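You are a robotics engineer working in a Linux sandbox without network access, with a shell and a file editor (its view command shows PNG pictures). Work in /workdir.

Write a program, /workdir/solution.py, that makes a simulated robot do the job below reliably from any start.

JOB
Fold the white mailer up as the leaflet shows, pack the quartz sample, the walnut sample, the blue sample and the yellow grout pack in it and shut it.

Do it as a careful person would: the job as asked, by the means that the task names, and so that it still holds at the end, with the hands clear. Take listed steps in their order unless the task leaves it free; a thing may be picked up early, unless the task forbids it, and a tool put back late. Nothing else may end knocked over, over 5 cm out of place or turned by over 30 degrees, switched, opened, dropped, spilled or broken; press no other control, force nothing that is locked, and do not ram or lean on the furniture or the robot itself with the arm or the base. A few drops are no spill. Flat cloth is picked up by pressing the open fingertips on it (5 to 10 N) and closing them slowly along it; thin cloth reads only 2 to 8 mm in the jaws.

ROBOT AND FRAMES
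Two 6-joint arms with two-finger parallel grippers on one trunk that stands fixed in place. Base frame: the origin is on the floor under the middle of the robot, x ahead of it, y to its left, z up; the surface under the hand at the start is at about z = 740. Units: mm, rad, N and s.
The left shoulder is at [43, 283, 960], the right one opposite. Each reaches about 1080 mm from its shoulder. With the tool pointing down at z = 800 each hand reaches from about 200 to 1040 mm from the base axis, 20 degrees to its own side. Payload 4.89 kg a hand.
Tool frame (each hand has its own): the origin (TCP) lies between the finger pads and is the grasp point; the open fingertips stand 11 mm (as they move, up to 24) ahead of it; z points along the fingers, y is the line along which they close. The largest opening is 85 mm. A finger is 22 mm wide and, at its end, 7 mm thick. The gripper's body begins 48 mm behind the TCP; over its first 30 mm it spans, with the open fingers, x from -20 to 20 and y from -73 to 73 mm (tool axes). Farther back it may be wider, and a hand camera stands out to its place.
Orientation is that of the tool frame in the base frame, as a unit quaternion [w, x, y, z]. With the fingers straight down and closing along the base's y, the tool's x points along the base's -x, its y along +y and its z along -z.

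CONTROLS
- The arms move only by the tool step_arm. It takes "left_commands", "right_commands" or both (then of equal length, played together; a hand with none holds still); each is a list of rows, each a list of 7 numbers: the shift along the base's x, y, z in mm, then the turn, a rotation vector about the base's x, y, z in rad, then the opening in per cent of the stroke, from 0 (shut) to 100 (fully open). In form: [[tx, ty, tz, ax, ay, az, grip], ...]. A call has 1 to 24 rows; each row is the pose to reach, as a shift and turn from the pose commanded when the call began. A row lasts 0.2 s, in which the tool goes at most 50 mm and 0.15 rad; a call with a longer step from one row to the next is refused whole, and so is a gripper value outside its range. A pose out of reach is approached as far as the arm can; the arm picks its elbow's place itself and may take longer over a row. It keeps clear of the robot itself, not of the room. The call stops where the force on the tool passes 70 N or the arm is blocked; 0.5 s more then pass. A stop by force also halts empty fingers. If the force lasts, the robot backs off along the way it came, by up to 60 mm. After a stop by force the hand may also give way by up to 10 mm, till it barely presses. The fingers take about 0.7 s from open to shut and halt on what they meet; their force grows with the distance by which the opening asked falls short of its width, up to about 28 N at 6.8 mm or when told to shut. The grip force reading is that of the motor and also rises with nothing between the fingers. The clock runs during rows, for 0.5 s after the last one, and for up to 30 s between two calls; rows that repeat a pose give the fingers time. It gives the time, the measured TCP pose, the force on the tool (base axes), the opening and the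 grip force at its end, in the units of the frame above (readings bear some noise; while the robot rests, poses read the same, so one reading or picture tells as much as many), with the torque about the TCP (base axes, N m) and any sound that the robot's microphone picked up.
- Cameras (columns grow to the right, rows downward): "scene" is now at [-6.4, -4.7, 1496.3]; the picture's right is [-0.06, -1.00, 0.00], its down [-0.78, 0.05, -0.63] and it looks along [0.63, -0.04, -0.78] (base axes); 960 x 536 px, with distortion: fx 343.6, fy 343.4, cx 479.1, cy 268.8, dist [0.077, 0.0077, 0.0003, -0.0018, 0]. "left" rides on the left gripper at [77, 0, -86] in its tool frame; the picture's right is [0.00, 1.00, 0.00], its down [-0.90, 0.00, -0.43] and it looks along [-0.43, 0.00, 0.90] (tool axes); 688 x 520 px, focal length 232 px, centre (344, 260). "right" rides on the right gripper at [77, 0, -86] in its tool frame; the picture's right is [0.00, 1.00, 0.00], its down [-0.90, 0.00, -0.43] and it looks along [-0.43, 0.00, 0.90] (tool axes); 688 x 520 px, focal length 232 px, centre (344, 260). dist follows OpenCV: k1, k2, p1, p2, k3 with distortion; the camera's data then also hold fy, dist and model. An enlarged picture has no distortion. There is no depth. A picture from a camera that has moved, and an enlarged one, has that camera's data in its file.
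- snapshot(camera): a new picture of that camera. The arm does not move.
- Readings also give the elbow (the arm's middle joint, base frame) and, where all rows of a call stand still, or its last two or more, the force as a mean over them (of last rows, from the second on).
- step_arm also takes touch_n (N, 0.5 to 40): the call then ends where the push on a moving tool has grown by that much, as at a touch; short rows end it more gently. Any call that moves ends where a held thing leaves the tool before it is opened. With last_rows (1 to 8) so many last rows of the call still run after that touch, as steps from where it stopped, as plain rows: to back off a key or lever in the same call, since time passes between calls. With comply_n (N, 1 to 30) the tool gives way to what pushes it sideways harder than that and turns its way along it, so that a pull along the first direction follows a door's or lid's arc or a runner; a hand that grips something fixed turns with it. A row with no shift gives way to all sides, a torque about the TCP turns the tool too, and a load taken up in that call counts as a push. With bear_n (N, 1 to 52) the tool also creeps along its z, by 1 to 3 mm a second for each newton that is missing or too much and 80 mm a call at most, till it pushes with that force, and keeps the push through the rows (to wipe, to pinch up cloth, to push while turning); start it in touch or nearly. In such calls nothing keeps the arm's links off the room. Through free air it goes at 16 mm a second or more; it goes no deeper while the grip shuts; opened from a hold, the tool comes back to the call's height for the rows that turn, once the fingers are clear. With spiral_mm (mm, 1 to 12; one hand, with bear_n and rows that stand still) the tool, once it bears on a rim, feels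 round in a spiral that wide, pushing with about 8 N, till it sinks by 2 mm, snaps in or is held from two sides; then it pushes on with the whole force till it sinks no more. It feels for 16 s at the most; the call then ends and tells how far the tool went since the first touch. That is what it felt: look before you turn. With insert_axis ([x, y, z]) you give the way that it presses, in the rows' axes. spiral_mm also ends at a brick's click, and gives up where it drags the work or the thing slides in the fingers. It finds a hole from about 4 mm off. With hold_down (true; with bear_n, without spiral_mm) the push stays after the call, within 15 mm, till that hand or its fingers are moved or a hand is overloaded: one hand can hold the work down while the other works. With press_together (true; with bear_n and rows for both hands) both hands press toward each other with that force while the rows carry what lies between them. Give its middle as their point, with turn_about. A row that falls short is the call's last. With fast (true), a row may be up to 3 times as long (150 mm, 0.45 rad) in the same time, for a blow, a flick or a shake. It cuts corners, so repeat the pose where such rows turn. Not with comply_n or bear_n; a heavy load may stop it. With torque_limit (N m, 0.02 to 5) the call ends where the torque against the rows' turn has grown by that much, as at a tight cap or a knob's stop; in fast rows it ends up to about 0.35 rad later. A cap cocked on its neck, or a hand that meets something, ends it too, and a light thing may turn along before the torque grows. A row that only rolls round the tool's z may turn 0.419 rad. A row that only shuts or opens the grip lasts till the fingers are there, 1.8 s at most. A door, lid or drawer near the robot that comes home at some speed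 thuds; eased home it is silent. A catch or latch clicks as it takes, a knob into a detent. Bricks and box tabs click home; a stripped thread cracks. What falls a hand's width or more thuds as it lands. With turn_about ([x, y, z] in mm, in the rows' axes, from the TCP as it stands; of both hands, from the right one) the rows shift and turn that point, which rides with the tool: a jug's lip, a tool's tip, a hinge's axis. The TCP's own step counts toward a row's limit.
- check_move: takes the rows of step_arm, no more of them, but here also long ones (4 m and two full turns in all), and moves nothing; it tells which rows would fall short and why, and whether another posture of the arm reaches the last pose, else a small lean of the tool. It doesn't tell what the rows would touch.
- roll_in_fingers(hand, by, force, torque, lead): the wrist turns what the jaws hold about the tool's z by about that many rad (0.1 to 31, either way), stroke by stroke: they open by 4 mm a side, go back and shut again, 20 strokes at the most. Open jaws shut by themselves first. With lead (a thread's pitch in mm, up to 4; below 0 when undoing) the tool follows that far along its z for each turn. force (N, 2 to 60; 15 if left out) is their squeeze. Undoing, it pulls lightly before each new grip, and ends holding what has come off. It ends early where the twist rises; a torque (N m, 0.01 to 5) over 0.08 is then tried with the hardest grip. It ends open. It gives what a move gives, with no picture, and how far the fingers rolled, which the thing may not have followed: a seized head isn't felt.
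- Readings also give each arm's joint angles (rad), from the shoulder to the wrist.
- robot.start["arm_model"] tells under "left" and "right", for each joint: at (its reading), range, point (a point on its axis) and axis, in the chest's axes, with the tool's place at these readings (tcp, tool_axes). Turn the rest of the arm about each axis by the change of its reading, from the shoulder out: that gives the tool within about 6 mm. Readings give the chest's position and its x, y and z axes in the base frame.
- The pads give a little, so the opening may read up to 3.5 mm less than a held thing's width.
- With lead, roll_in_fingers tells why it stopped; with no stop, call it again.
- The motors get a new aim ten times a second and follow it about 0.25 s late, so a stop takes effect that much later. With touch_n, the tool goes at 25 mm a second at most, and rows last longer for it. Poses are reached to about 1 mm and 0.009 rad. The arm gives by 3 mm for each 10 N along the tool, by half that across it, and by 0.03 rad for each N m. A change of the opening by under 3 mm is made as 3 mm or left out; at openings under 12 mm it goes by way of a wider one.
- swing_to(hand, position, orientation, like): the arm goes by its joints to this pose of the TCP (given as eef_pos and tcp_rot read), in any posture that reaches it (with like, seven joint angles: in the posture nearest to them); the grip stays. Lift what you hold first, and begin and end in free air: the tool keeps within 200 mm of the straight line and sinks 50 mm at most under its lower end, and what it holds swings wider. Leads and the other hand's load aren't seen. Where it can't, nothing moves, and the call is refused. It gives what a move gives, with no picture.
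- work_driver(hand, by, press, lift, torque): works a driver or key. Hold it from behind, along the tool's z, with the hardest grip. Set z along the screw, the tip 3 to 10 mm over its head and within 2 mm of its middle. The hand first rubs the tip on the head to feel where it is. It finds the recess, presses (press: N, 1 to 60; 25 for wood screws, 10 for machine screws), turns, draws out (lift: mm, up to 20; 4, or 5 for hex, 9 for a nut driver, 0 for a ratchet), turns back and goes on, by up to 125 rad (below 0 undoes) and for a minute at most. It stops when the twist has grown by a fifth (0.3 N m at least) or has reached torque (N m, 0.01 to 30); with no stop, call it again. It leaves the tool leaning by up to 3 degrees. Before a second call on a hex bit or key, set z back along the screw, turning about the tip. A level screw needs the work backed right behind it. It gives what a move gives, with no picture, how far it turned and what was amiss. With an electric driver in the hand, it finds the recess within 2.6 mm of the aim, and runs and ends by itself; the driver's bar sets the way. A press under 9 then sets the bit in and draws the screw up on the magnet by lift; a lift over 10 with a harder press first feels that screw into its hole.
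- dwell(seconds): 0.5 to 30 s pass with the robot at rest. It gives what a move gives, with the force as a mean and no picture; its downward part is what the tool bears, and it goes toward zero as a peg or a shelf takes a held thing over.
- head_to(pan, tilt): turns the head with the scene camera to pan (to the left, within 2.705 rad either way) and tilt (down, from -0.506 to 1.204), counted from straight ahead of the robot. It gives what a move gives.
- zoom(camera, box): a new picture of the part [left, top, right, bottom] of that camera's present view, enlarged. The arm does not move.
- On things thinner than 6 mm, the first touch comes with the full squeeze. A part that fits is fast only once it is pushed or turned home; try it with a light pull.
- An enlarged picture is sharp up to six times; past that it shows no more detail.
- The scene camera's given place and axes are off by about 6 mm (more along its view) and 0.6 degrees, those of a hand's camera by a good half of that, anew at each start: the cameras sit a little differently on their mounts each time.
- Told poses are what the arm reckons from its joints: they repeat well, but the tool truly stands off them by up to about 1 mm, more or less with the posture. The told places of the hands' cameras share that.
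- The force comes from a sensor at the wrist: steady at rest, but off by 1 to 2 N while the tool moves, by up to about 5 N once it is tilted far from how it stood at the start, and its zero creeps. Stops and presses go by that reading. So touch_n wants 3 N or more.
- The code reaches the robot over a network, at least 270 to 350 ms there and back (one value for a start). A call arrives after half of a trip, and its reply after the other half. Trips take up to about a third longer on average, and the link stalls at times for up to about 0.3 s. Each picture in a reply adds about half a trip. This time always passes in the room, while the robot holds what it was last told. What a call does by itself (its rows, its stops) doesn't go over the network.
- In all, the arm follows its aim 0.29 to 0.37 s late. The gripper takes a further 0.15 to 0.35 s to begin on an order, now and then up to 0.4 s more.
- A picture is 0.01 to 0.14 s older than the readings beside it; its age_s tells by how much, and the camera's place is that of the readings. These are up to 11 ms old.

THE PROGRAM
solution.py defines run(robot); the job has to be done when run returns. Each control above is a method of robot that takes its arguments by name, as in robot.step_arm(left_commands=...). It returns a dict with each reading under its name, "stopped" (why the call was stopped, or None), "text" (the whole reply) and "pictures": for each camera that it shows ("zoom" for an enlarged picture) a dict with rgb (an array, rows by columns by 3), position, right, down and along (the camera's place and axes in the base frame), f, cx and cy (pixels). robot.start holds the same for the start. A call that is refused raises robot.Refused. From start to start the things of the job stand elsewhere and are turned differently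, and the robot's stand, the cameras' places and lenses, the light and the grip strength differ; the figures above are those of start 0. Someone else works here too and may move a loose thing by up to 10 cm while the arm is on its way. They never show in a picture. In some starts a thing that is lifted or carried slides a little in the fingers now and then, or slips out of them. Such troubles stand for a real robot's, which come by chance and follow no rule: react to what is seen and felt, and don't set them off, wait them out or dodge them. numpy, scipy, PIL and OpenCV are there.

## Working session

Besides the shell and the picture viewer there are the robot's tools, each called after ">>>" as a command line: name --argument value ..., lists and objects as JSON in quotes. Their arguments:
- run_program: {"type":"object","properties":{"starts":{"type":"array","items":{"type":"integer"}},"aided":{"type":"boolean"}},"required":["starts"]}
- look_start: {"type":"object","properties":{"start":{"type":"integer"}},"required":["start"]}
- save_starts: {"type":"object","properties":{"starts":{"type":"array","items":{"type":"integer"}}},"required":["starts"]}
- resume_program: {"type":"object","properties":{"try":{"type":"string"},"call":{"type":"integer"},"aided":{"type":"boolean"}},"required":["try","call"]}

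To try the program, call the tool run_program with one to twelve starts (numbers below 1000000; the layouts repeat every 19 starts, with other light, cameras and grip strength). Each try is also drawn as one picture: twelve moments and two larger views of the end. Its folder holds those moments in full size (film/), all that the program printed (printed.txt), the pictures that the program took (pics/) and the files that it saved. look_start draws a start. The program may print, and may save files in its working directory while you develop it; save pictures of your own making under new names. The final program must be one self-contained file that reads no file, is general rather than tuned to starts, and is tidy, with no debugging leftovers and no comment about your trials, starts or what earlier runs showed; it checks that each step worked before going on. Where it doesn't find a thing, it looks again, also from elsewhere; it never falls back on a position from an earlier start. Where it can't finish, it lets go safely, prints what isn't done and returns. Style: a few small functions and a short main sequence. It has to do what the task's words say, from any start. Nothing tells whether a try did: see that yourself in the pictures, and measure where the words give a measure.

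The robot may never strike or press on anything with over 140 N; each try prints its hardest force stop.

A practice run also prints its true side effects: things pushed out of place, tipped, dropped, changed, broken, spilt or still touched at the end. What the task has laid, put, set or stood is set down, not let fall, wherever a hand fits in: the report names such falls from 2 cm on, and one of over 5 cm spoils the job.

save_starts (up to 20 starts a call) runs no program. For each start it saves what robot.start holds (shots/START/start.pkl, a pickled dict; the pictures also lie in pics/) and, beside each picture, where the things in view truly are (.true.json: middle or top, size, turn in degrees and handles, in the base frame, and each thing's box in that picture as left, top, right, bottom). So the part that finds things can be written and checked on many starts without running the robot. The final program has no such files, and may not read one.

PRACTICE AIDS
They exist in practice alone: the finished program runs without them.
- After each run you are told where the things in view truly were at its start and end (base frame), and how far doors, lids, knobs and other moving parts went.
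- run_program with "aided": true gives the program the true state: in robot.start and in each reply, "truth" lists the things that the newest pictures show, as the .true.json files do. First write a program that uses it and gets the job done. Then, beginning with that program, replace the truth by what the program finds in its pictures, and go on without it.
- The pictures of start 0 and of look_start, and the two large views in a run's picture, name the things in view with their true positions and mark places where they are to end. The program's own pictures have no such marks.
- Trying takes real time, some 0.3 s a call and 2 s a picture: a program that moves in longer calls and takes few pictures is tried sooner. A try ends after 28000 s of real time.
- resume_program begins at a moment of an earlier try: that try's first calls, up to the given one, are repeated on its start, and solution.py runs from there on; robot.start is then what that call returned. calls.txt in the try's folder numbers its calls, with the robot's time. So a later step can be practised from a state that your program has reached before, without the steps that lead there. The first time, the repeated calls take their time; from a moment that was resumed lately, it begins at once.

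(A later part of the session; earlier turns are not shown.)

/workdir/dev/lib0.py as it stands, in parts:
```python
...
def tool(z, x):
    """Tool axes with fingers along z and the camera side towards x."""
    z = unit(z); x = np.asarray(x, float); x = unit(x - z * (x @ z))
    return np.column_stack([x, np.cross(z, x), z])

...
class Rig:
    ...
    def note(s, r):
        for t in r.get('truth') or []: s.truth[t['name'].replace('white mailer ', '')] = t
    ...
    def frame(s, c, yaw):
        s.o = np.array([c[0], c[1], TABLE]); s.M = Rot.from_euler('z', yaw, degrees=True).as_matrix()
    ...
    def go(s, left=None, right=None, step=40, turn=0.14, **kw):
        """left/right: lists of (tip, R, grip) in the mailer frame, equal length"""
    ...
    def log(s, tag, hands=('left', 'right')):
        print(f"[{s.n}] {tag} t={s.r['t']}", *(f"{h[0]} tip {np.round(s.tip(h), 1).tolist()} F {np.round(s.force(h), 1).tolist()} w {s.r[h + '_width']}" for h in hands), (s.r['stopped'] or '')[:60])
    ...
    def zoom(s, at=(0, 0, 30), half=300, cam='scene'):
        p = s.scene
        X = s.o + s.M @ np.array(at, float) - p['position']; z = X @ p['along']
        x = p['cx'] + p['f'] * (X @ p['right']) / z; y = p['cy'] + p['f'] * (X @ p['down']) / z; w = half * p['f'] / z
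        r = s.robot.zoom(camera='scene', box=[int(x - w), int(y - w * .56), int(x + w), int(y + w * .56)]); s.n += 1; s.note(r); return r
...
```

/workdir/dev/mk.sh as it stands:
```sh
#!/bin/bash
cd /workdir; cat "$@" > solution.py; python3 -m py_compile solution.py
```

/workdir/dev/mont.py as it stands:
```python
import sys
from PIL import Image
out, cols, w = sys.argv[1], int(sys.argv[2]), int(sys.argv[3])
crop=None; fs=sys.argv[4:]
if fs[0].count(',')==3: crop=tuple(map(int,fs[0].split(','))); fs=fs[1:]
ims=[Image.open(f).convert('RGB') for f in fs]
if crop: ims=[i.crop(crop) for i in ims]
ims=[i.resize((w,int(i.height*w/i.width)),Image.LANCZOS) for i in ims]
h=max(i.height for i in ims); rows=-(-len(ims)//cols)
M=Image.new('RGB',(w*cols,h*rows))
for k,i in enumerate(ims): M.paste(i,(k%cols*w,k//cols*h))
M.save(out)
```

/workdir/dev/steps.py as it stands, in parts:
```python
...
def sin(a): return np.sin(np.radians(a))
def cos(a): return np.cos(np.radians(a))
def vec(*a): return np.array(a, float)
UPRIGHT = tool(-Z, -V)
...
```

```bash
cd /workdir && python3 - <<'E'
import pickle
for s in range(19):
    st=pickle.load(open(f'shots/{s}/start.pkl','rb'))
    print(s,[(c,p['rgb'].shape[:2],p['f'],'dist' in p) for c,p in st['pictures'].items()], st.get('head pan, tilt'), st['pictures']['scene']['position'])
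print(st.keys())
E
cat > dev/e11.py <<'E'

def run(robot):
    g = Rig(robot); T = dict(g.truth); g.frame((0, 0), -90)
    robot.head_to(pan=0, tilt=.9)
    g.go(*[[(vec(s * 480, 520, 300), UPRIGHT, 0)] for s in (-1, 1)], step=48)
    r = robot.snapshot(camera='scene'); g.note(r); g.scene = r['pictures']['scene']
    r = robot.zoom(camera='scene', box=[200, 110, 760, 420]); g.note(r); T.update(g.truth)
    m = T['white mailer']; g.frame(m['centre'], m['yaw']); g.zoom((0, 90, 0), 400)
    g.frame(m['centre'], -90)
    for x in (lambda s: -V, lambda s: s * U):
        g.go(*[[(vec(s * 170, 40, 160), tool(-Z, x(s)), 0)] for s in (-1, 1)], step=48)
        robot.snapshot(camera='left'); robot.snapshot(camera='right')
    for pair in (('quartz sample', 'blue sample'), ('walnut sample', 'yellow grout pack')):
        ws = []
        for n in pair:
            t = T[n]; c = g.M.T @ (vec(*t['centre']) - g.o); a = np.radians(t['yaw']); ax = g.M.T @ vec(np.cos(a), np.sin(a), 0)
            if ax[1] > 0: ax = -ax
            ws.append([(vec(c[0], c[1], 100), tool(-Z * cos(7) - ax * sin(7), ax), 100)])
        g.go(*ws, step=48); g.log('over')
        robot.snapshot(camera='left'); robot.snapshot(camera='right')
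E
dev/mk.sh dev/lib0.py dev/steps.py dev/steps2.py dev/e11.py
```

```text
0 [('scene', (536, 960), 343.6, True), ('right', (520, 688), 232.0, False), ('left', (520, 688), 232.0, False)] [-0.059, 0.89] [  -6.4   -4.7 1496.3]
1 [('scene', (536, 960), 421.7, True), ('right', (520, 688), 232.0, False), ('left', (520, 688), 232.0, False)] [0.028, 0.934] [  -8.8    2.2 1492.8]
2 [('scene', (536, 960), 392.9, True), ('right', (520, 688), 232.0, False), ('left', (520, 688), 232.0, False)] [-0.009, 0.82] [-2.4000e+00 -8.0000e-01  1.5019e+03]
3 [('scene', (536, 960), 422.7, True), ('right', (520, 688), 232.0, False), ('left', (520, 688), 232.0, False)] [-0.005, 0.904] [-7.1000e+00 -4.0000e-01  1.4952e+03]
4 [('scene', (536, 960), 390.3, True), ('right', (520, 688), 232.0, False), ('left', (520, 688), 232.0, False)] [0.161, 0.902] [  -8.    12.7 1495.2]
5 [('scene', (536, 960), 408.9, True), ('right', (520, 688), 232.0, False), ('left', (520, 688), 232.0, False)] [0.14, 0.899] [  -7.5   11.  1495.5]
6 [('scene', (536, 960), 406.6, True), ('right', (520, 688), 232.0, False), ('left', (520, 688), 232.0, False)] [-0.204, 0.909] [  -9.1  -15.9 1494.6]
7 [('scene', (536, 960), 319.5, True), ('right', (520, 688), 232.0, False), ('left', (520, 688), 232.0, False)] [-0.211, 0.955] [ -11.9  -15.8 1491.3]
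8 [('scene', (536, 960), 317.2, True), ('right', (520, 688), 232.0, False), ('left', (520, 688), 232.0, False)] [-0.052, 0.929] [  -8.7   -4.  1493.2]
9 [('scene', (536, 960), 307.4, True), ('right', (520, 688), 232.0, False), ('left', (520, 688), 232.0, False)] [-0.223, 0.915] [  -9.7  -17.4 1494.3]
10 [('scene', (536, 960), 428.7, True), ('right', (520, 688), 232.0, False), ('left', (520, 688), 232.0, False)] [-0.213, 0.878] [  -7.4  -17.  1497.2]
11 [('scene', (536, 960), 348.6, True), ('right', (520, 688), 232.0, False), ('left', (520, 688), 232.0, False)] [0.105, 0.892] [  -6.8    8.4 1496. ]
12 [('scene', (536, 960), 387.8, True), ('right', (520, 688), 232.0, False), ('left', (520, 688), 232.0, False)] [0.072, 0.862] [  -4.8    5.8 1498.5]
13 [('scene', (536, 960), 365.4, True), ('right', (520, 688), 232.0, False), ('left', (520, 688), 232.0, False)] [-0.159, 0.887] [  -7.1  -12.7 1496.6]
14 [('scene', (536, 960), 412.2, True), ('right', (520, 688), 232.0, False), ('left', (520, 688), 232.0, False)] [0.079, 0.822] [  -2.7    6.6 1501.8]
15 [('scene', (536, 960), 362.0, True), ('right', (520, 688), 232.0, False), ('left', (520, 688), 232.0, False)] [0.143, 0.864] [  -5.5   11.7 1498.5]
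16 [('scene', (536, 960), 403.0, True), ('right', (520, 688), 232.0, False), ('left', (520, 688), 232.0, False)] [-0.042, 0.819] [  -2.4   -3.5 1502.1]
17 [('scene', (536, 960), 310.3, True), ('right', (520, 688), 232.0, False), ('left', (520, 688), 232.0, False)] [-0.035, 0.897] [  -6.7   -2.8 1495.7]
18 [('scene', (536, 960), 428.1, True), ('right', (520, 688), 232.0, False), ('left', (520, 688), 232.0, False)] [0.154, 0.944] [ -10.4   11.7 1492.1]
dict_keys(['stopped', 'text', 't', 'left_eef_pos', 'left_tcp_rot', 'left_ft_force', 'left_moment', 'left_width', 'left_grip_force', 'left_joint angles', 'left_elbow', 'right_eef_pos', 'right_tcp_rot', 'right_ft_force', 'right_moment', 'right_width', 'right_grip_force', 'right_joint angles', 'right_elbow', 'chest position', 'chest axes', 'head pan, tilt', 'pictures', 'arm_model'])
```

>>> run_program --starts '[18,3,7,10,13,15]' --aided true

```text
start 18: the program ran to its end; ended at 25 s after 17 calls; force stops 0; side effects: none; picture: runs/035_start18/film.png
truly, at the start (base frame, mm): white mailer middle [591.0, 89.0, 741.0], turned -84.0 degrees; quartz sample middle [485.0, 438.0, 750.0], turned -131.0 degrees; white mailer inside top [595.0, 90.0, 743.0], turned -84.0 degrees; walnut sample middle [628.0, 419.0, 749.0], turned -26.0 degrees; blue sample middle [503.0, -355.0, 749.0], turned -10.0 degrees; yellow grout pack middle [637.0, -313.0, 749.0], turned -66.0 degrees; white mailer right inner wall middle [615.0, -133.0, 741.0], turned to 0.0 degrees (shut 90.0, open 0.0); white mailer right wall top middle [611.0, -94.0, 741.0], turned to 0.0 degrees (shut 90.0, open 0.0); white mailer left inner wall middle [567.0, 312.0, 741.0], turned to 0.0 degrees (shut 90.0, open 0.0); white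 mailer left back ear middle [678.0, 235.0, 741.0], turned to 0.0 degrees (shut 90.0, open 0.0); white mailer left wall top middle [571.0, 273.0, 741.0], turned to 0.0 degrees (shut 90.0, open 0.0); white mailer right outer wall middle [606.0, -55.0, 741.0], turned to -0.0 degrees (shut 90.0, open 0.0); white mailer left lid wing middle [782.0, 235.0, 741.0], turned to 0.0 degrees (shut 90.0, open 0.0); white mailer left outer wall middle [575.0, 234.0, 741.0], turned to -0.0 degrees (shut 90.0, open 0.0); white mailer right back ear middle [707.0, -34.0, 741.0], turned to 0.0 degrees (shut 90.0, open 0.0); white mailer right front ear middle [504.0, -56.0, 741.0], turned to -0.0 degrees (shut 90.0, open 0.0)
truly, at the end (base frame, mm): white mailer middle [591.0, 89.0, 741.0], turned -84.0 degrees; quartz sample middle [485.0, 438.0, 750.0], turned -131.0 degrees; white mailer inside top [595.0, 90.0, 743.0], turned -84.0 degrees; walnut sample middle [628.0, 419.0, 749.0], turned -26.0 degrees; blue sample middle [503.0, -355.0, 749.0], turned -10.0 degrees; yellow grout pack middle [637.0, -313.0, 749.0], turned -66.0 degrees; white mailer left inner wall middle [567.0, 312.0, 741.0], turned to 0.0 degrees (shut 90.0, open 0.0); white mailer left wall top middle [571.0, 273.0, 741.0], turned to 0.0 degrees (shut 90.0, open 0.0); white mailer right inner wall middle [615.0, -133.0, 741.0], turned to 0.0 degrees (shut 90.0, open 0.0); white mailer left back ear middle [678.0, 235.0, 741.0], turned to 0.0 degrees (shut 90.0, open 0.0); white mailer left outer wall middle [575.0, 234.0, 741.0], turned to -0.0 degrees (shut 90.0, open 0.0); white mailer right wall top middle [611.0, -94.0, 741.0], turned to 0.0 degrees (shut 90.0, open 0.0); white mailer left lid wing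 middle [782.0, 235.0, 741.0], turned to 0.0 degrees (shut 90.0, open 0.0); white mailer left front ear middle [475.0, 213.0, 741.0], turned to -0.0 degrees (shut 90.0, open 0.0); white mailer right outer wall middle [606.0, -55.0, 741.0], turned to -0.0 degrees (shut 90.0, open 0.0); white mailer right back ear middle [707.0, -34.0, 741.0], turned to 0.0 degrees (shut 90.0, open 0.0)
truly, parts that move: white mailer right inner wall turns from 90 (shut) to 0 (open) degrees: 0 at the start, 0 to 0 on the way, 0 at the end; white mailer right wall top turns from 90 (shut) to 0 (open) degrees: 0 at the start, 0 to 0 on the way, 0 at the end; white mailer left inner wall turns from 90 (shut) to 0 (open) degrees: 0 at the start, 0 to 0 on the way, 0 at the end; white mailer left back ear turns from 90 (shut) to 0 (open) degrees: 0 at the start, 0 to 0 on the way, 0 at the end; white mailer left wall top turns from 90 (shut) to 0 (open) degrees: 0 at the start, 0 to 0 on the way, 0 at the end; white mailer right outer wall turns from 90 (shut) to 0 (open) degrees: -0 at the start, -0 to -0 on the way, -0 at the end; white mailer left lid wing turns from 90 (shut) to 0 (open) degrees: 0 at the start, 0 to 0 on the way, 0 at the end; white mailer left outer wall turns from 90 (shut) to 0 (open) degrees: -0 at the start, -0 to -0 on the way, -0 at the end
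[5] over t=19.2 l tip [-349.4, -106.3, 100.4] F [0.4, 0.2, 0.2] w 85.3 r tip [443.9, -87.9, 100.1] F [0.2, 0.5, 0.5] w 85.3 
[6] over t=23.3 l tip [-329.8, 37.2, 99.9] F [0.1, -0.2, -0.4] w 85.3 r tip [401.4, 46.6, 100.5] F [-0.1, -0.3, 0.2] w 85.3

start 3: the program ran to its end; ended at 23 s after 17 calls; force stops 0; side effects: none; picture: runs/035_start3/film.png
truly, at the start (base frame, mm): white mailer middle [664.0, 4.0, 741.0], turned -74.0 degrees; quartz sample middle [523.0, 400.0, 750.0], turned -174.0 degrees; white mailer inside top [668.0, 5.0, 743.0], turned -74.0 degrees; walnut sample middle [666.0, 375.0, 749.0], turned 152.0 degrees; blue sample middle [552.0, -368.0, 749.0], turned 89.0 degrees; yellow grout pack middle [662.0, -278.0, 749.0], turned -52.0 degrees; white mailer left inner wall middle [601.0, 219.0, 741.0], turned to 0.0 degrees (shut 90.0, open 0.0); white mailer right inner wall middle [727.0, -211.0, 741.0], turned to 0.0 degrees (shut 90.0, open 0.0); white mailer left wall top middle [612.0, 181.0, 741.0], turned to 0.0 degrees (shut 90.0, open 0.0); white mailer right wall top middle [716.0, -174.0, 741.0], turned to 0.0 degrees (shut 90.0, open 0.0); white mailer left outer wall middle [624.0, 143.0, 741.0], turned to -0.0 degrees (shut 90.0, open 0.0); white mailer right outer wall middle [705.0, -135.0, 741.0], turned to -0.0 degrees (shut 90.0, open 0.0); white mailer left back ear middle [724.0, 162.0, 741.0], turned to 0.0 degrees (shut 90.0, open 0.0); white mailer right front ear middle [604.0, -154.0, 741.0], turned to -0.0 degrees (shut 90.0, open 0.0); white mailer left front ear middle [529.0, 105.0, 741.0], turned to -0.0 degrees (shut 90.0, open 0.0); white mailer right back ear middle [799.0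, -98.0, 741.0], turned to 0.0 degrees (shut 90.0, open 0.0)
truly, at the end (base frame, mm): white mailer middle [664.0, 4.0, 741.0], turned -74.0 degrees; quartz sample middle [523.0, 400.0, 750.0], turned -174.0 degrees; white mailer inside top [668.0, 5.0, 743.0], turned -74.0 degrees; walnut sample middle [666.0, 375.0, 749.0], turned 152.0 degrees; blue sample middle [552.0, -368.0, 749.0], turned 89.0 degrees; yellow grout pack middle [662.0, -278.0, 749.0], turned -52.0 degrees; white mailer right inner wall middle [727.0, -211.0, 741.0], turned to 0.0 degrees (shut 90.0, open 0.0); white mailer right wall top middle [716.0, -174.0, 741.0], turned to 0.0 degrees (shut 90.0, open 0.0); white mailer right front ear middle [604.0, -154.0, 741.0], turned to -0.0 degrees (shut 90.0, open 0.0); white mailer right outer wall middle [705.0, -135.0, 741.0], turned to -0.0 degrees (shut 90.0, open 0.0); white mailer left inner wall middle [601.0, 219.0, 741.0], turned to 0.0 degrees (shut 90.0, open 0.0); white mailer left wall top middle [612.0, 181.0, 741.0], turned to 0.0 degrees (shut 90.0, open 0.0); white mailer left back ear middle [724.0, 162.0, 741.0], turned to 0.0 degrees (shut 90.0, open 0.0); white mailer right back ear middle [799.0, -98.0, 741.0], turned to 0.0 degrees (shut 90.0, open 0.0); white mailer left outer wall middle [624.0, 143.0, 741.0], turned to -0.0 degrees (shut 90.0, open 0.0); white mailer left lid wing middle [826.0, 181.0, 741.0], turned to 0.0 degrees (shut 90.0, open 0.0)
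truly, parts that move: white mailer left inner wall turns from 90 (shut) to 0 (open) degrees: 0 at the start, 0 to 0 on the way, 0 at the end; white mailer right inner wall turns from 90 (shut) to 0 (open) degrees: 0 at the start, 0 to 0 on the way, 0 at the end; white mailer left wall top turns from 90 (shut) to 0 (open) degrees: 0 at the start, 0 to 0 on the way, 0 at the end; white mailer right wall top turns from 90 (shut) to 0 (open) degrees: 0 at the start, 0 to 0 on the way, 0 at the end; white mailer left outer wall turns from 90 (shut) to 0 (open) degrees: -0 at the start, -0 to -0 on the way, -0 at the end; white mailer right outer wall turns from 90 (shut) to 0 (open) degrees: -0 at the start, -0 to -0 on the way, -0 at the end; white mailer left back ear turns from 90 (shut) to 0 (open) degrees: 0 at the start, 0 to 0 on the way, 0 at the end; white mailer right front ear turns from 90 (shut) to 0 (open) degrees: -0 at the start, -0 to -0 on the way, -0 at the end
[5] over t=16.4 l tip [-396.3, -140.9, 99.8] F [0.3, -0.7, -0.1] w 84.9 r tip [371.6, -111.6, 99.9] F [-0.8, 0.3, -0.1] w 85.1 
[6] over t=21.9 l tip [-371.3, 2.2, 100.0] F [-0.2, -1.2, -0.1] w 84.9 r tip [282.4, -2.1, 100.3] F [0.1, -0.6, 0.3] w 85.1

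start 7: the program ran to its end; ended at 24 s after 17 calls; force stops 0; side effects: none; picture: runs/035_start7/film.png
truly, at the start (base frame, mm): white mailer middle [590.0, -5.0, 741.0], turned -109.0 degrees; quartz sample middle [515.0, 307.0, 750.0], turned 68.0 degrees; white mailer inside top [594.0, -6.0, 743.0], turned -109.0 degrees; walnut sample middle [650.0, 315.0, 749.0], turned -90.0 degrees; blue sample middle [476.0, -389.0, 749.0], turned 62.0 degrees; yellow grout pack middle [638.0, -374.0, 749.0], turned -44.0 degrees; white mailer left front ear middle [539.0, 156.0, 741.0], turned to -0.0 degrees (shut 90.0, open 0.0); white mailer left wall top middle [651.0, 169.0, 741.0], turned to 0.0 degrees (shut 90.0, open 0.0); white mailer left outer wall middle [638.0, 132.0, 741.0], turned to -0.0 degrees (shut 90.0, open 0.0); white mailer right lid wing middle [742.0, -191.0, 741.0], turned to 0.0 degrees (shut 90.0, open 0.0); white mailer left inner wall middle [664.0, 206.0, 741.0], turned to 0.0 degrees (shut 90.0, open 0.0); white mailer front wall middle [493.0, 29.0, 741.0], turned to 0.0 degrees (shut 90.0, open 0.0); white mailer right back ear middle [641.0, -166.0, 741.0], turned to 0.0 degrees (shut 90.0, open 0.0); white mailer right inner wall middle [516.0, -217.0, 741.0], turned to 0.0 degrees (shut 90.0, open 0.0); orange crew t-shirt middle [1007.0, -468.0, 784.0], its own corners (two of the hem, then the upper outer ends) [[913.0, -475.0, 743.0], [1017.0, -449.0, 742.0], [926.0, -596.0, 752.0], [938.0, -408.0, 741.0]], the middle of its top edge [1117.0, -500.0, 745.0], 12% lying open; white mailer right wall top middle [529.0, -179.0, 741.0], turned to 0.0 degrees (shut 90.0, open 0.0)
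truly, at the end (base frame, mm): white mailer middle [590.0, -5.0, 741.0], turned -109.0 degrees; quartz sample middle [515.0, 307.0, 750.0], turned 68.0 degrees; white mailer inside top [594.0, -6.0, 743.0], turned -109.0 degrees; walnut sample middle [650.0, 315.0, 749.0], turned -90.0 degrees; blue sample middle [476.0, -389.0, 749.0], turned 62.0 degrees; yellow grout pack middle [638.0, -374.0, 749.0], turned -44.0 degrees; white mailer left inner wall middle [664.0, 206.0, 741.0], turned to 0.0 degrees (shut 90.0, open 0.0); white mailer left wall top middle [651.0, 169.0, 741.0], turned to 0.0 degrees (shut 90.0, open 0.0); white mailer left outer wall middle [638.0, 132.0, 741.0], turned to -0.0 degrees (shut 90.0, open 0.0); white mailer left front ear middle [539.0, 156.0, 741.0], turned to -0.0 degrees (shut 90.0, open 0.0); white mailer right inner wall middle [516.0, -217.0, 741.0], turned to 0.0 degrees (shut 90.0, open 0.0); white mailer right back ear middle [641.0, -166.0, 741.0], turned to 0.0 degrees (shut 90.0, open 0.0); white mailer right lid wing middle [742.0, -191.0, 741.0], turned to 0.0 degrees (shut 90.0, open 0.0); white mailer right wall top middle [529.0, -179.0, 741.0], turned to 0.0 degrees (shut 90.0, open 0.0); white mailer left back ear middle [731.0, 89.0, 741.0], turned to 0.0 degrees (shut 90.0, open 0.0); white mailer right outer wall middle [542.0, -142.0, 741.0], turned to -0.0 degrees (shut 90.0, open 0.0)
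truly, parts that move: white mailer left front ear turns from 90 (shut) to 0 (open) degrees: -0 at the start, -0 to -0 on the way, -0 at the end; white mailer left wall top turns from 90 (shut) to 0 (open) degrees: 0 at the start, 0 to 0 on the way, 0 at the end; white mailer left outer wall turns from 90 (shut) to 0 (open) degrees: -0 at the start, -0 to -0 on the way, -0 at the end; white mailer right lid wing turns from 90 (shut) to 0 (open) degrees: 0 at the start, 0 to 0 on the way, 0 at the end; white mailer left inner wall turns from 90 (shut) to 0 (open) degrees: 0 at the start, 0 to 0 on the way, 0 at the end; white mailer front wall turns from 90 (shut) to 0 (open) degrees: 0 at the start, 0 to 0 on the way, 0 at the end; white mailer right back ear turns from 90 (shut) to 0 (open) degrees: 0 at the start, 0 to 0 on the way, 0 at the end; white mailer right inner wall turns from 90 (shut) to 0 (open) degrees: 0 at the start, 0 to 0 on the way, 0 at the end
[5] over t=18.2 l tip [-312.1, -74.9, 99.8] F [0.1, 0.3, -0.2] w 85.1 r tip [384.0, -114.0, 100.0] F [-0.5, 0.3, 0.8] w 85.1 
[6] over t=23.0 l tip [-320.3, 60.6, 99.8] F [-0.6, -0.4, -0.3] w 85.1 r tip [368.9, 48.6, 100.1] F [-0.5, -0.1, -0.1] w 85.1

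start 10: the program ran to its end; ended at 25 s after 17 calls; force stops 0; side effects: none; picture: runs/035_start10/film.png
truly, at the start (base frame, mm): white mailer middle [675.0, -125.0, 741.0], turned -112.0 degrees; quartz sample middle [571.0, 233.0, 750.0], turned -47.0 degrees; white mailer inside top [679.0, -127.0, 743.0], turned -112.0 degrees; walnut sample middle [704.0, 205.0, 749.0], turned -120.0 degrees; blue sample middle [637.0, -506.0, 749.0], turned -31.0 degrees; yellow grout pack middle [747.0, -470.0, 749.0], turned -92.0 degrees; white mailer right inner wall middle [592.0, -333.0, 741.0], turned to 0.0 degrees (shut 90.0, open 0.0); white mailer right wall top middle [606.0, -297.0, 741.0], turned to 0.0 degrees (shut 90.0, open 0.0); white mailer right front ear middle [530.0, -213.0, 741.0], turned to -0.0 degrees (shut 90.0, open 0.0); white mailer right outer wall middle [621.0, -260.0, 741.0], turned to -0.0 degrees (shut 90.0, open 0.0); white mailer right back ear middle [719.0, -289.0, 741.0], turned to 0.0 degrees (shut 90.0, open 0.0); white mailer left front ear middle [631.0, 38.0, 741.0], turned to -0.0 degrees (shut 90.0, open 0.0); white mailer front wall middle [580.0, -87.0, 741.0], turned to 0.0 degrees (shut 90.0, open 0.0); white mailer left outer wall middle [729.0, 9.0, 741.0], turned to -0.0 degrees (shut 90.0, open 0.0); white mailer left wall top middle [744.0, 46.0, 741.0], turned to 0.0 degrees (shut 90.0, open 0.0); white mailer left inner wall middle [759.0, 83.0, 741.0], turned to 0.0 degrees (shut 90.0, open 0.0)
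truly, at the end (base frame, mm): white mailer middle [675.0, -125.0, 741.0], turned -112.0 degrees; quartz sample middle [571.0, 233.0, 750.0], turned -47.0 degrees; white mailer inside top [679.0, -127.0, 743.0], turned -112.0 degrees; walnut sample middle [704.0, 205.0, 749.0], turned -120.0 degrees; blue sample middle [637.0, -506.0, 749.0], turned -31.0 degrees; yellow grout pack middle [747.0, -470.0, 749.0], turned -92.0 degrees; white mailer left inner wall middle [759.0, 83.0, 741.0], turned to 0.0 degrees (shut 90.0, open 0.0); white mailer left wall top middle [744.0, 46.0, 741.0], turned to 0.0 degrees (shut 90.0, open 0.0); white mailer right lid wing middle [819.0, -317.0, 741.0], turned to 0.0 degrees (shut 90.0, open 0.0); white mailer left front ear middle [631.0, 38.0, 741.0], turned to -0.0 degrees (shut 90.0, open 0.0); white mailer right back ear middle [719.0, -289.0, 741.0], turned to 0.0 degrees (shut 90.0, open 0.0); white mailer left outer wall middle [729.0, 9.0, 741.0], turned to -0.0 degrees (shut 90.0, open 0.0); white mailer right inner wall middle [592.0, -333.0, 741.0], turned to 0.0 degrees (shut 90.0, open 0.0); white mailer right wall top middle [606.0, -297.0, 741.0], turned to 0.0 degrees (shut 90.0, open 0.0); white mailer right outer wall middle [621.0, -260.0, 741.0], turned to -0.0 degrees (shut 90.0, open 0.0); white mailer left back ear middle [820.0, -38.0, 741.0], turned to 0.0 degrees (shut 90.0, open 0.0)
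truly, parts that move: white mailer right inner wall turns from 90 (shut) to 0 (open) degrees: 0 at the start, 0 to 0 on the way, 0 at the end; white mailer right wall top turns from 90 (shut) to 0 (open) degrees: 0 at the start, 0 to 0 on the way, 0 at the end; white mailer right front ear turns from 90 (shut) to 0 (open) degrees: -0 at the start, -0 to -0 on the way, -0 at the end; white mailer right outer wall turns from 90 (shut) to 0 (open) degrees: -0 at the start, -0 to -0 on the way, -0 at the end; white mailer right back ear turns from 90 (shut) to 0 (open) degrees: 0 at the start, 0 to 0 on the way, 0 at the end; white mailer left front ear turns from 90 (shut) to 0 (open) degrees: -0 at the start, -0 to -0 on the way, -0 at the end; white mailer front wall turns from 90 (shut) to 0 (open) degrees: 0 at the start, 0 to 0 on the way, 0 at the end; white mailer left outer wall turns from 90 (shut) to 0 (open) degrees: -0 at the start, -0 to -0 on the way, -0 at the end
[5] over t=19.0 l tip [-357.9, -104.0, 100.3] F [0.2, -0.4, 0.0] w 85.1 r tip [380.8, -38.2, 99.7] F [-0.3, 0.3, 0.3] w 85.1 
[6] over t=24.1 l tip [-330.0, 29.1, 99.7] F [-0.3, -0.3, 0.6] w 85.1 r tip [344.4, 71.9, 100.3] F [0.1, -0.8, -0.4] w 85.1

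start 13: the program ran to its end; ended at 22 s after 17 calls; force stops 0; side effects: none; picture: runs/035_start13/film.png
truly, at the start (base frame, mm): white mailer middle [609.0, -73.0, 741.0], turned -84.0 degrees; quartz sample middle [556.0, 274.0, 750.0], turned -25.0 degrees; white mailer inside top [613.0, -73.0, 743.0], turned -84.0 degrees; walnut sample middle [690.0, 244.0, 749.0], turned -165.0 degrees; blue sample middle [583.0, -443.0, 749.0], turned 47.0 degrees; yellow grout pack middle [688.0, -421.0, 749.0], turned 108.0 degrees; white mailer left inner wall middle [584.0, 150.0, 741.0], turned to 0.0 degrees (shut 90.0, open 0.0); white mailer right inner wall middle [633.0, -296.0, 741.0], turned to 0.0 degrees (shut 90.0, open 0.0); white mailer left wall top middle [588.0, 110.0, 741.0], turned to 0.0 degrees (shut 90.0, open 0.0); white mailer right wall top middle [629.0, -257.0, 741.0], turned to 0.0 degrees (shut 90.0, open 0.0); white mailer left outer wall middle [592.0, 71.0, 741.0], turned to -0.0 degrees (shut 90.0, open 0.0); white mailer right outer wall middle [625.0, -217.0, 741.0], turned to -0.0 degrees (shut 90.0, open 0.0); white mailer left back ear middle [695.0, 72.0, 741.0], turned to 0.0 degrees (shut 90.0, open 0.0); white mailer left front ear middle [492.0, 50.0, 741.0], turned to -0.0 degrees (shut 90.0, open 0.0); white mailer right front ear middle [522.0, -219.0, 741.0], turned to -0.0 degrees (shut 90.0, open 0.0); white mailer right back ear middle [725.0, -196.0, 741.0], turned to 0.0 degrees (shut 90.0, open 0.0)
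truly, at the end (base frame, mm): white mailer middle [609.0, -73.0, 741.0], turned -84.0 degrees; quartz sample middle [556.0, 274.0, 750.0], turned -25.0 degrees; white mailer inside top [613.0, -73.0, 743.0], turned -84.0 degrees; walnut sample middle [690.0, 244.0, 749.0], turned -165.0 degrees; blue sample middle [583.0, -443.0, 749.0], turned 47.0 degrees; yellow grout pack middle [688.0, -421.0, 749.0], turned 108.0 degrees; white mailer right inner wall middle [633.0, -296.0, 741.0], turned to 0.0 degrees (shut 90.0, open 0.0); white mailer left inner wall middle [584.0, 150.0, 741.0], turned to 0.0 degrees (shut 90.0, open 0.0); white mailer left wall top middle [588.0, 110.0, 741.0], turned to 0.0 degrees (shut 90.0, open 0.0); white mailer left back ear middle [695.0, 72.0, 741.0], turned to 0.0 degrees (shut 90.0, open 0.0); white mailer right wall top middle [629.0, -257.0, 741.0], turned to 0.0 degrees (shut 90.0, open 0.0); white mailer left outer wall middle [592.0, 71.0, 741.0], turned to -0.0 degrees (shut 90.0, open 0.0); white mailer left lid wing middle [799.0, 73.0, 741.0], turned to 0.0 degrees (shut 90.0, open 0.0); white mailer right outer wall middle [625.0, -217.0, 741.0], turned to -0.0 degrees (shut 90.0, open 0.0); white mailer right back ear middle [725.0, -196.0, 741.0], turned to 0.0 degrees (shut 90.0, open 0.0); white mailer right front ear middle [522.0, -219.0, 741.0], turned to -0.0 degrees (shut 90.0, open 0.0)
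truly, parts that move: white mailer left inner wall turns from 90 (shut) to 0 (open) degrees: 0 at the start, 0 to 0 on the way, 0 at the end; white mailer right inner wall turns from 90 (shut) to 0 (open) degrees: 0 at the start, 0 to 0 on the way, 0 at the end; white mailer left wall top turns from 90 (shut) to 0 (open) degrees: 0 at the start, 0 to 0 on the way, 0 at the end; white mailer right wall top turns from 90 (shut) to 0 (open) degrees: 0 at the start, 0 to 0 on the way, 0 at the end; white mailer left outer wall turns from 90 (shut) to 0 (open) degrees: -0 at the start, -0 to -0 on the way, -0 at the end; white mailer right outer wall turns from 90 (shut) to 0 (open) degrees: -0 at the start, -0 to -0 on the way, -0 at the end; white mailer left back ear turns from 90 (shut) to 0 (open) degrees: 0 at the start, 0 to 0 on the way, 0 at the end; white mailer left front ear turns from 90 (shut) to 0 (open) degrees: -0 at the start, -0 to -0 on the way, -0 at the end
[5] over t=16.2 l tip [-347.7, -53.0, 99.9] F [0.4, 0.5, -0.7] w 84.7 r tip [369.5, -25.9, 100.5] F [-0.2, -0.1, 0.3] w 85.1 
[6] over t=21.1 l tip [-317.8, 81.5, 99.5] F [0.2, 0.4, -0.3] w 84.7 r tip [347.5, 79.5, 99.6] F [-0.1, 0.1, -0.4] w 85.1

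start 15: the program ran to its end; ended at 22 s after 17 calls; force stops 0; side effects: none; picture: runs/035_start15/film.png
truly, at the start (base frame, mm): white mailer middle [720.0, 68.0, 741.0], turned -52.0 degrees; quartz sample middle [599.0, 407.0, 750.0], turned 34.0 degrees; white mailer inside top [723.0, 71.0, 743.0], turned -52.0 degrees; walnut sample middle [744.0, 410.0, 749.0], turned -112.0 degrees; blue sample middle [579.0, -279.0, 749.0], turned 155.0 degrees; yellow grout pack middle [729.0, -280.0, 749.0], turned -167.0 degrees; white mailer left lid wing middle [804.0, 293.0, 741.0], turned to 0.0 degrees (shut 90.0, open 0.0); white mailer left back ear middle [717.0, 237.0, 741.0], turned to 0.0 degrees (shut 90.0, open 0.0); white mailer left inner wall middle [582.0, 245.0, 741.0], turned to 0.0 degrees (shut 90.0, open 0.0); white mailer left wall top middle [606.0, 214.0, 741.0], turned to 0.0 degrees (shut 90.0, open 0.0); white mailer left outer wall middle [630.0, 182.0, 741.0], turned to -0.0 degrees (shut 90.0, open 0.0); white mailer front wall middle [639.0, 5.0, 741.0], turned to 0.0 degrees (shut 90.0, open 0.0); white mailer right front ear middle [723.0, -101.0, 741.0], turned to -0.0 degrees (shut 90.0, open 0.0); white mailer left front ear middle [556.0, 112.0, 741.0], turned to -0.0 degrees (shut 90.0, open 0.0); white mailer lid middle [881.0, 194.0, 741.0], turned to 0.0 degrees (shut 90.0, open 0.0); white mailer back wall middle [801.0, 132.0, 741.0], turned to -0.0 degrees (shut 90.0, open 0.0)
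truly, at the end (base frame, mm): white mailer middle [720.0, 68.0, 741.0], turned -52.0 degrees; quartz sample middle [599.0, 407.0, 750.0], turned 34.0 degrees; white mailer inside top [723.0, 71.0, 743.0], turned -52.0 degrees; walnut sample middle [744.0, 410.0, 749.0], turned -112.0 degrees; blue sample middle [579.0, -279.0, 749.0], turned 155.0 degrees; yellow grout pack middle [729.0, -280.0, 749.0], turned -167.0 degrees; white mailer left lid wing middle [804.0, 293.0, 741.0], turned to 0.0 degrees (shut 90.0, open 0.0); white mailer left back ear middle [717.0, 237.0, 741.0], turned to 0.0 degrees (shut 90.0, open 0.0); white mailer right front ear middle [723.0, -101.0, 741.0], turned to -0.0 degrees (shut 90.0, open 0.0); white mailer right inner wall middle [858.0, -108.0, 741.0], turned to 0.0 degrees (shut 90.0, open 0.0); white mailer right wall top middle [834.0, -77.0, 741.0], turned to 0.0 degrees (shut 90.0, open 0.0); white mailer left inner wall middle [582.0, 245.0, 741.0], turned to 0.0 degrees (shut 90.0, open 0.0); white mailer left wall top middle [606.0, 214.0, 741.0], turned to 0.0 degrees (shut 90.0, open 0.0); white mailer right outer wall middle [809.0, -46.0, 741.0], turned to -0.0 degrees (shut 90.0, open 0.0); white mailer left outer wall middle [630.0, 182.0, 741.0], turned to -0.0 degrees (shut 90.0, open 0.0); white mailer lid middle [881.0, 194.0, 741.0], turned to 0.0 degrees (shut 90.0, open 0.0)
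truly, parts that move: white mailer left lid wing turns from 90 (shut) to 0 (open) degrees: 0 at the start, 0 to 0 on the way, 0 at the end; white mailer left back ear turns from 90 (shut) to 0 (open) degrees: 0 at the start, 0 to 0 on the way, 0 at the end; white mailer left inner wall turns from 90 (shut) to 0 (open) degrees: 0 at the start, 0 to 0 on the way, 0 at the end; white mailer left wall top turns from 90 (shut) to 0 (open) degrees: 0 at the start, 0 to 0 on the way, 0 at the end; white mailer left outer wall turns from 90 (shut) to 0 (open) degrees: -0 at the start, -0 to -0 on the way, -0 at the end; white mailer front wall turns from 90 (shut) to 0 (open) degrees: 0 at the start, 0 to 0 on the way, 0 at the end; white mailer right front ear turns from 90 (shut) to 0 (open) degrees: -0 at the start, -0 to -0 on the way, -0 at the end; white mailer left front ear turns from 90 (shut) to 0 (open) degrees: -0 at the start, -0 to -0 on the way, -0 at the end
[5] over t=18.2 l tip [-339.4, -121.1, 100.5] F [-0.5, 0.2, 0.6] w 85.2 r tip [347.1, -141.0, 100.0] F [-0.3, 0.3, 0.1] w 85.2 
[6] over t=21.3 l tip [-342.0, 24.6, 99.8] F [-0.3, 0.1, -0.3] w 85.2 r tip [348.3, 9.5, 99.6] F [0.2, -0.3, -0.3] w 85.2
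```

```bash
cd /workdir; ls runs | tail -6; ls runs/035_start18/pics
```

```text
035_start10
035_start13
035_start15
035_start18
035_start3
035_start7
000_left.json
000_left.png
000_right.json
000_right.png
000_scene.json
000_scene.png
003_scene.json
003_scene.png
004_zoom.json
004_zoom.png
005_zoom.json
005_zoom.png
007_left.json
007_left.png
008_right.json
008_right.png
011_left.json
011_left.png
012_right.json
012_right.png
015_left.json
015_left.png
016_right.json
016_right.png
018_left.json
018_left.png
019_right.json
019_right.png
```

```bash
cd /workdir
P=runs/035_start3/pics; Q=runs/035_start7/pics; python3 dev/mont.py pics/m1.png 3 560 $P/004*.png $Q/004*.png runs/035_start15/pics/004*.png $P/007*.png $P/012*.png $Q/011*.png $P/019*.png $Q/015*.png runs/035_start13/pics/016*.png
```

```text
Traceback (most recent call last):
  File "/workdir/dev/mont.py", line 6, in <module>
    ims=[Image.open(f).convert('RGB') for f in fs]
         ~~~~~~~~~~^^^
FileNotFoundError: [Errno 2] No such file or directory: 'runs/035_start13/pics/016*.png'
```

View /workdir/pics/m1.png

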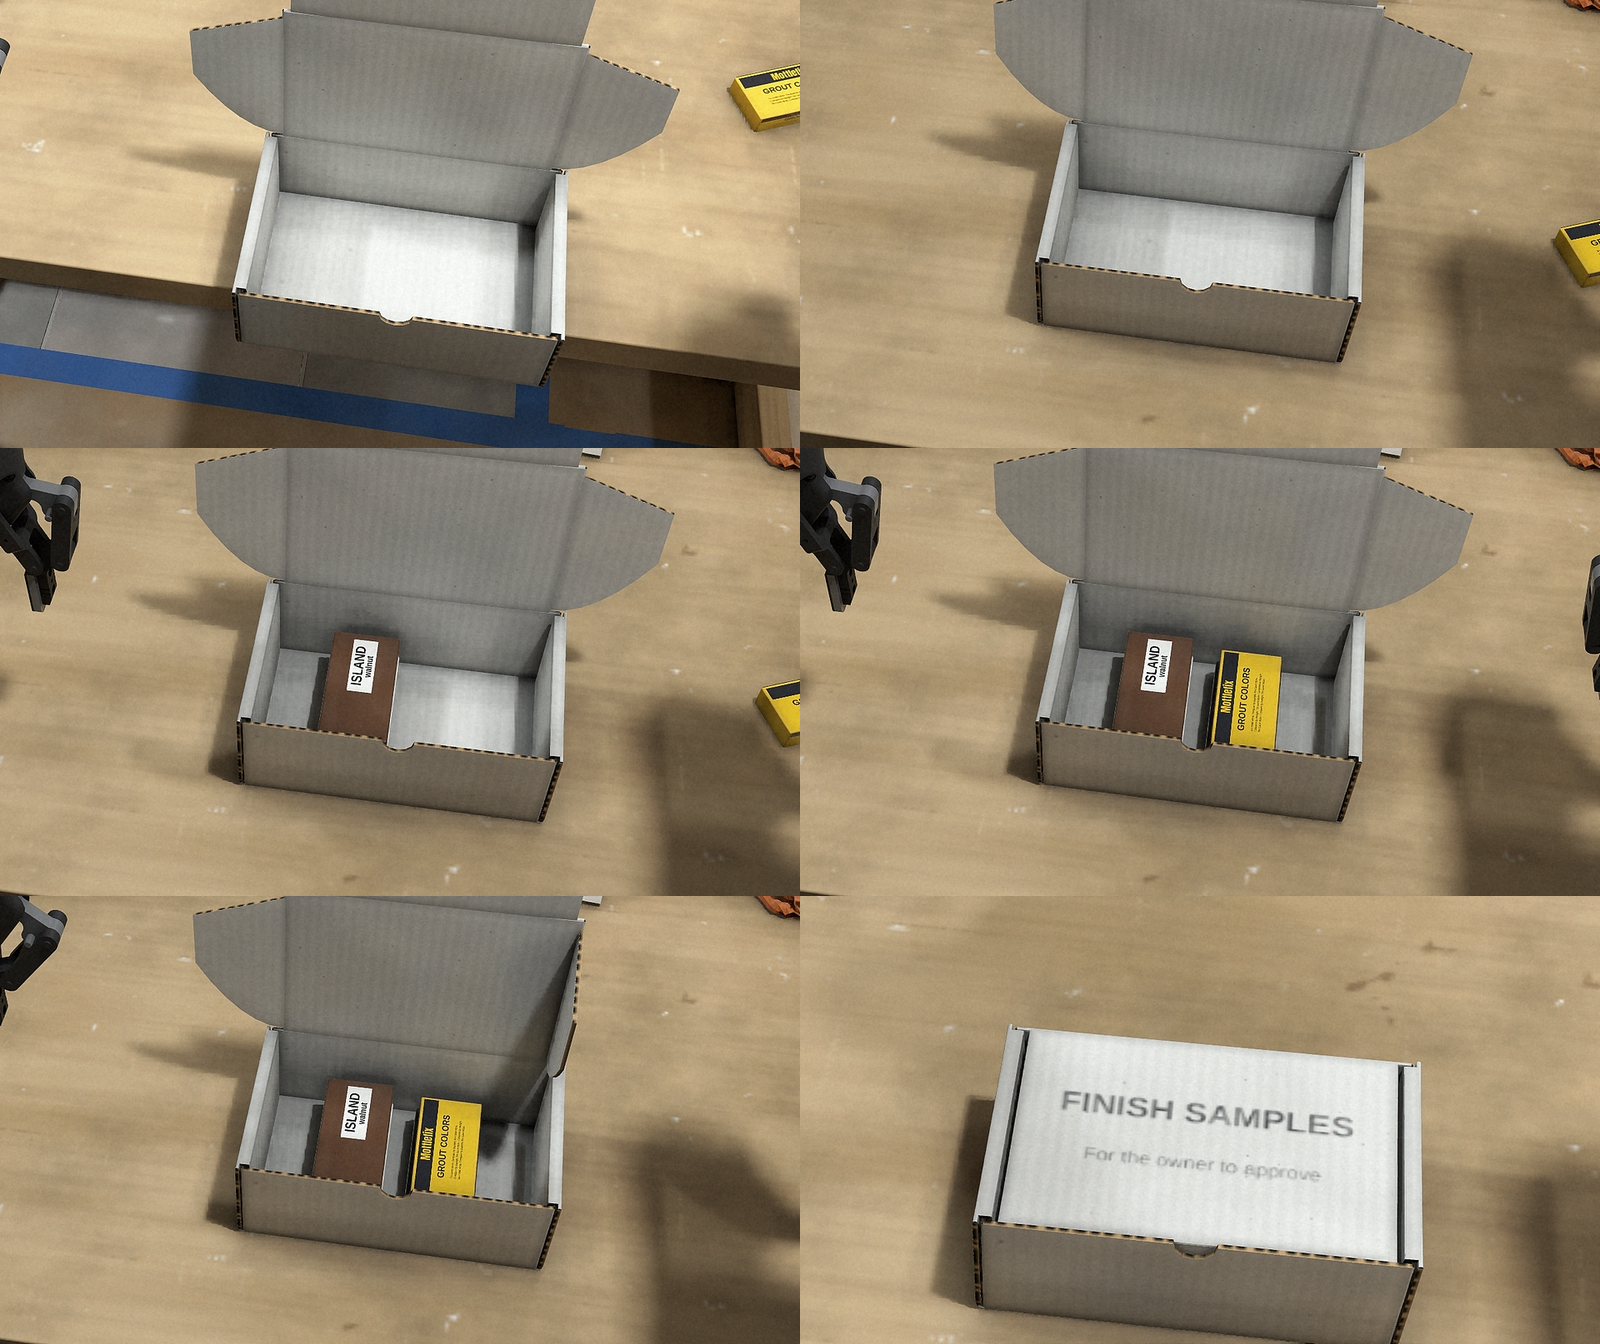

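```bash
cd /workdir && f(){ ls runs/035_start$1/pics/*$2.png | sed -n "$3p"; }; python3 dev/mont.py pics/m1.png 3 520 $(f 3 zoom 1) $(f 7 zoom 1) $(f 15 zoom 1) $(f 3 left 2) $(f 3 right 3) $(f 7 left 3) $(f 3 right 5) $(f 7 left 4) $(f 13 right 4) && echo ok
```

```text
ok
```

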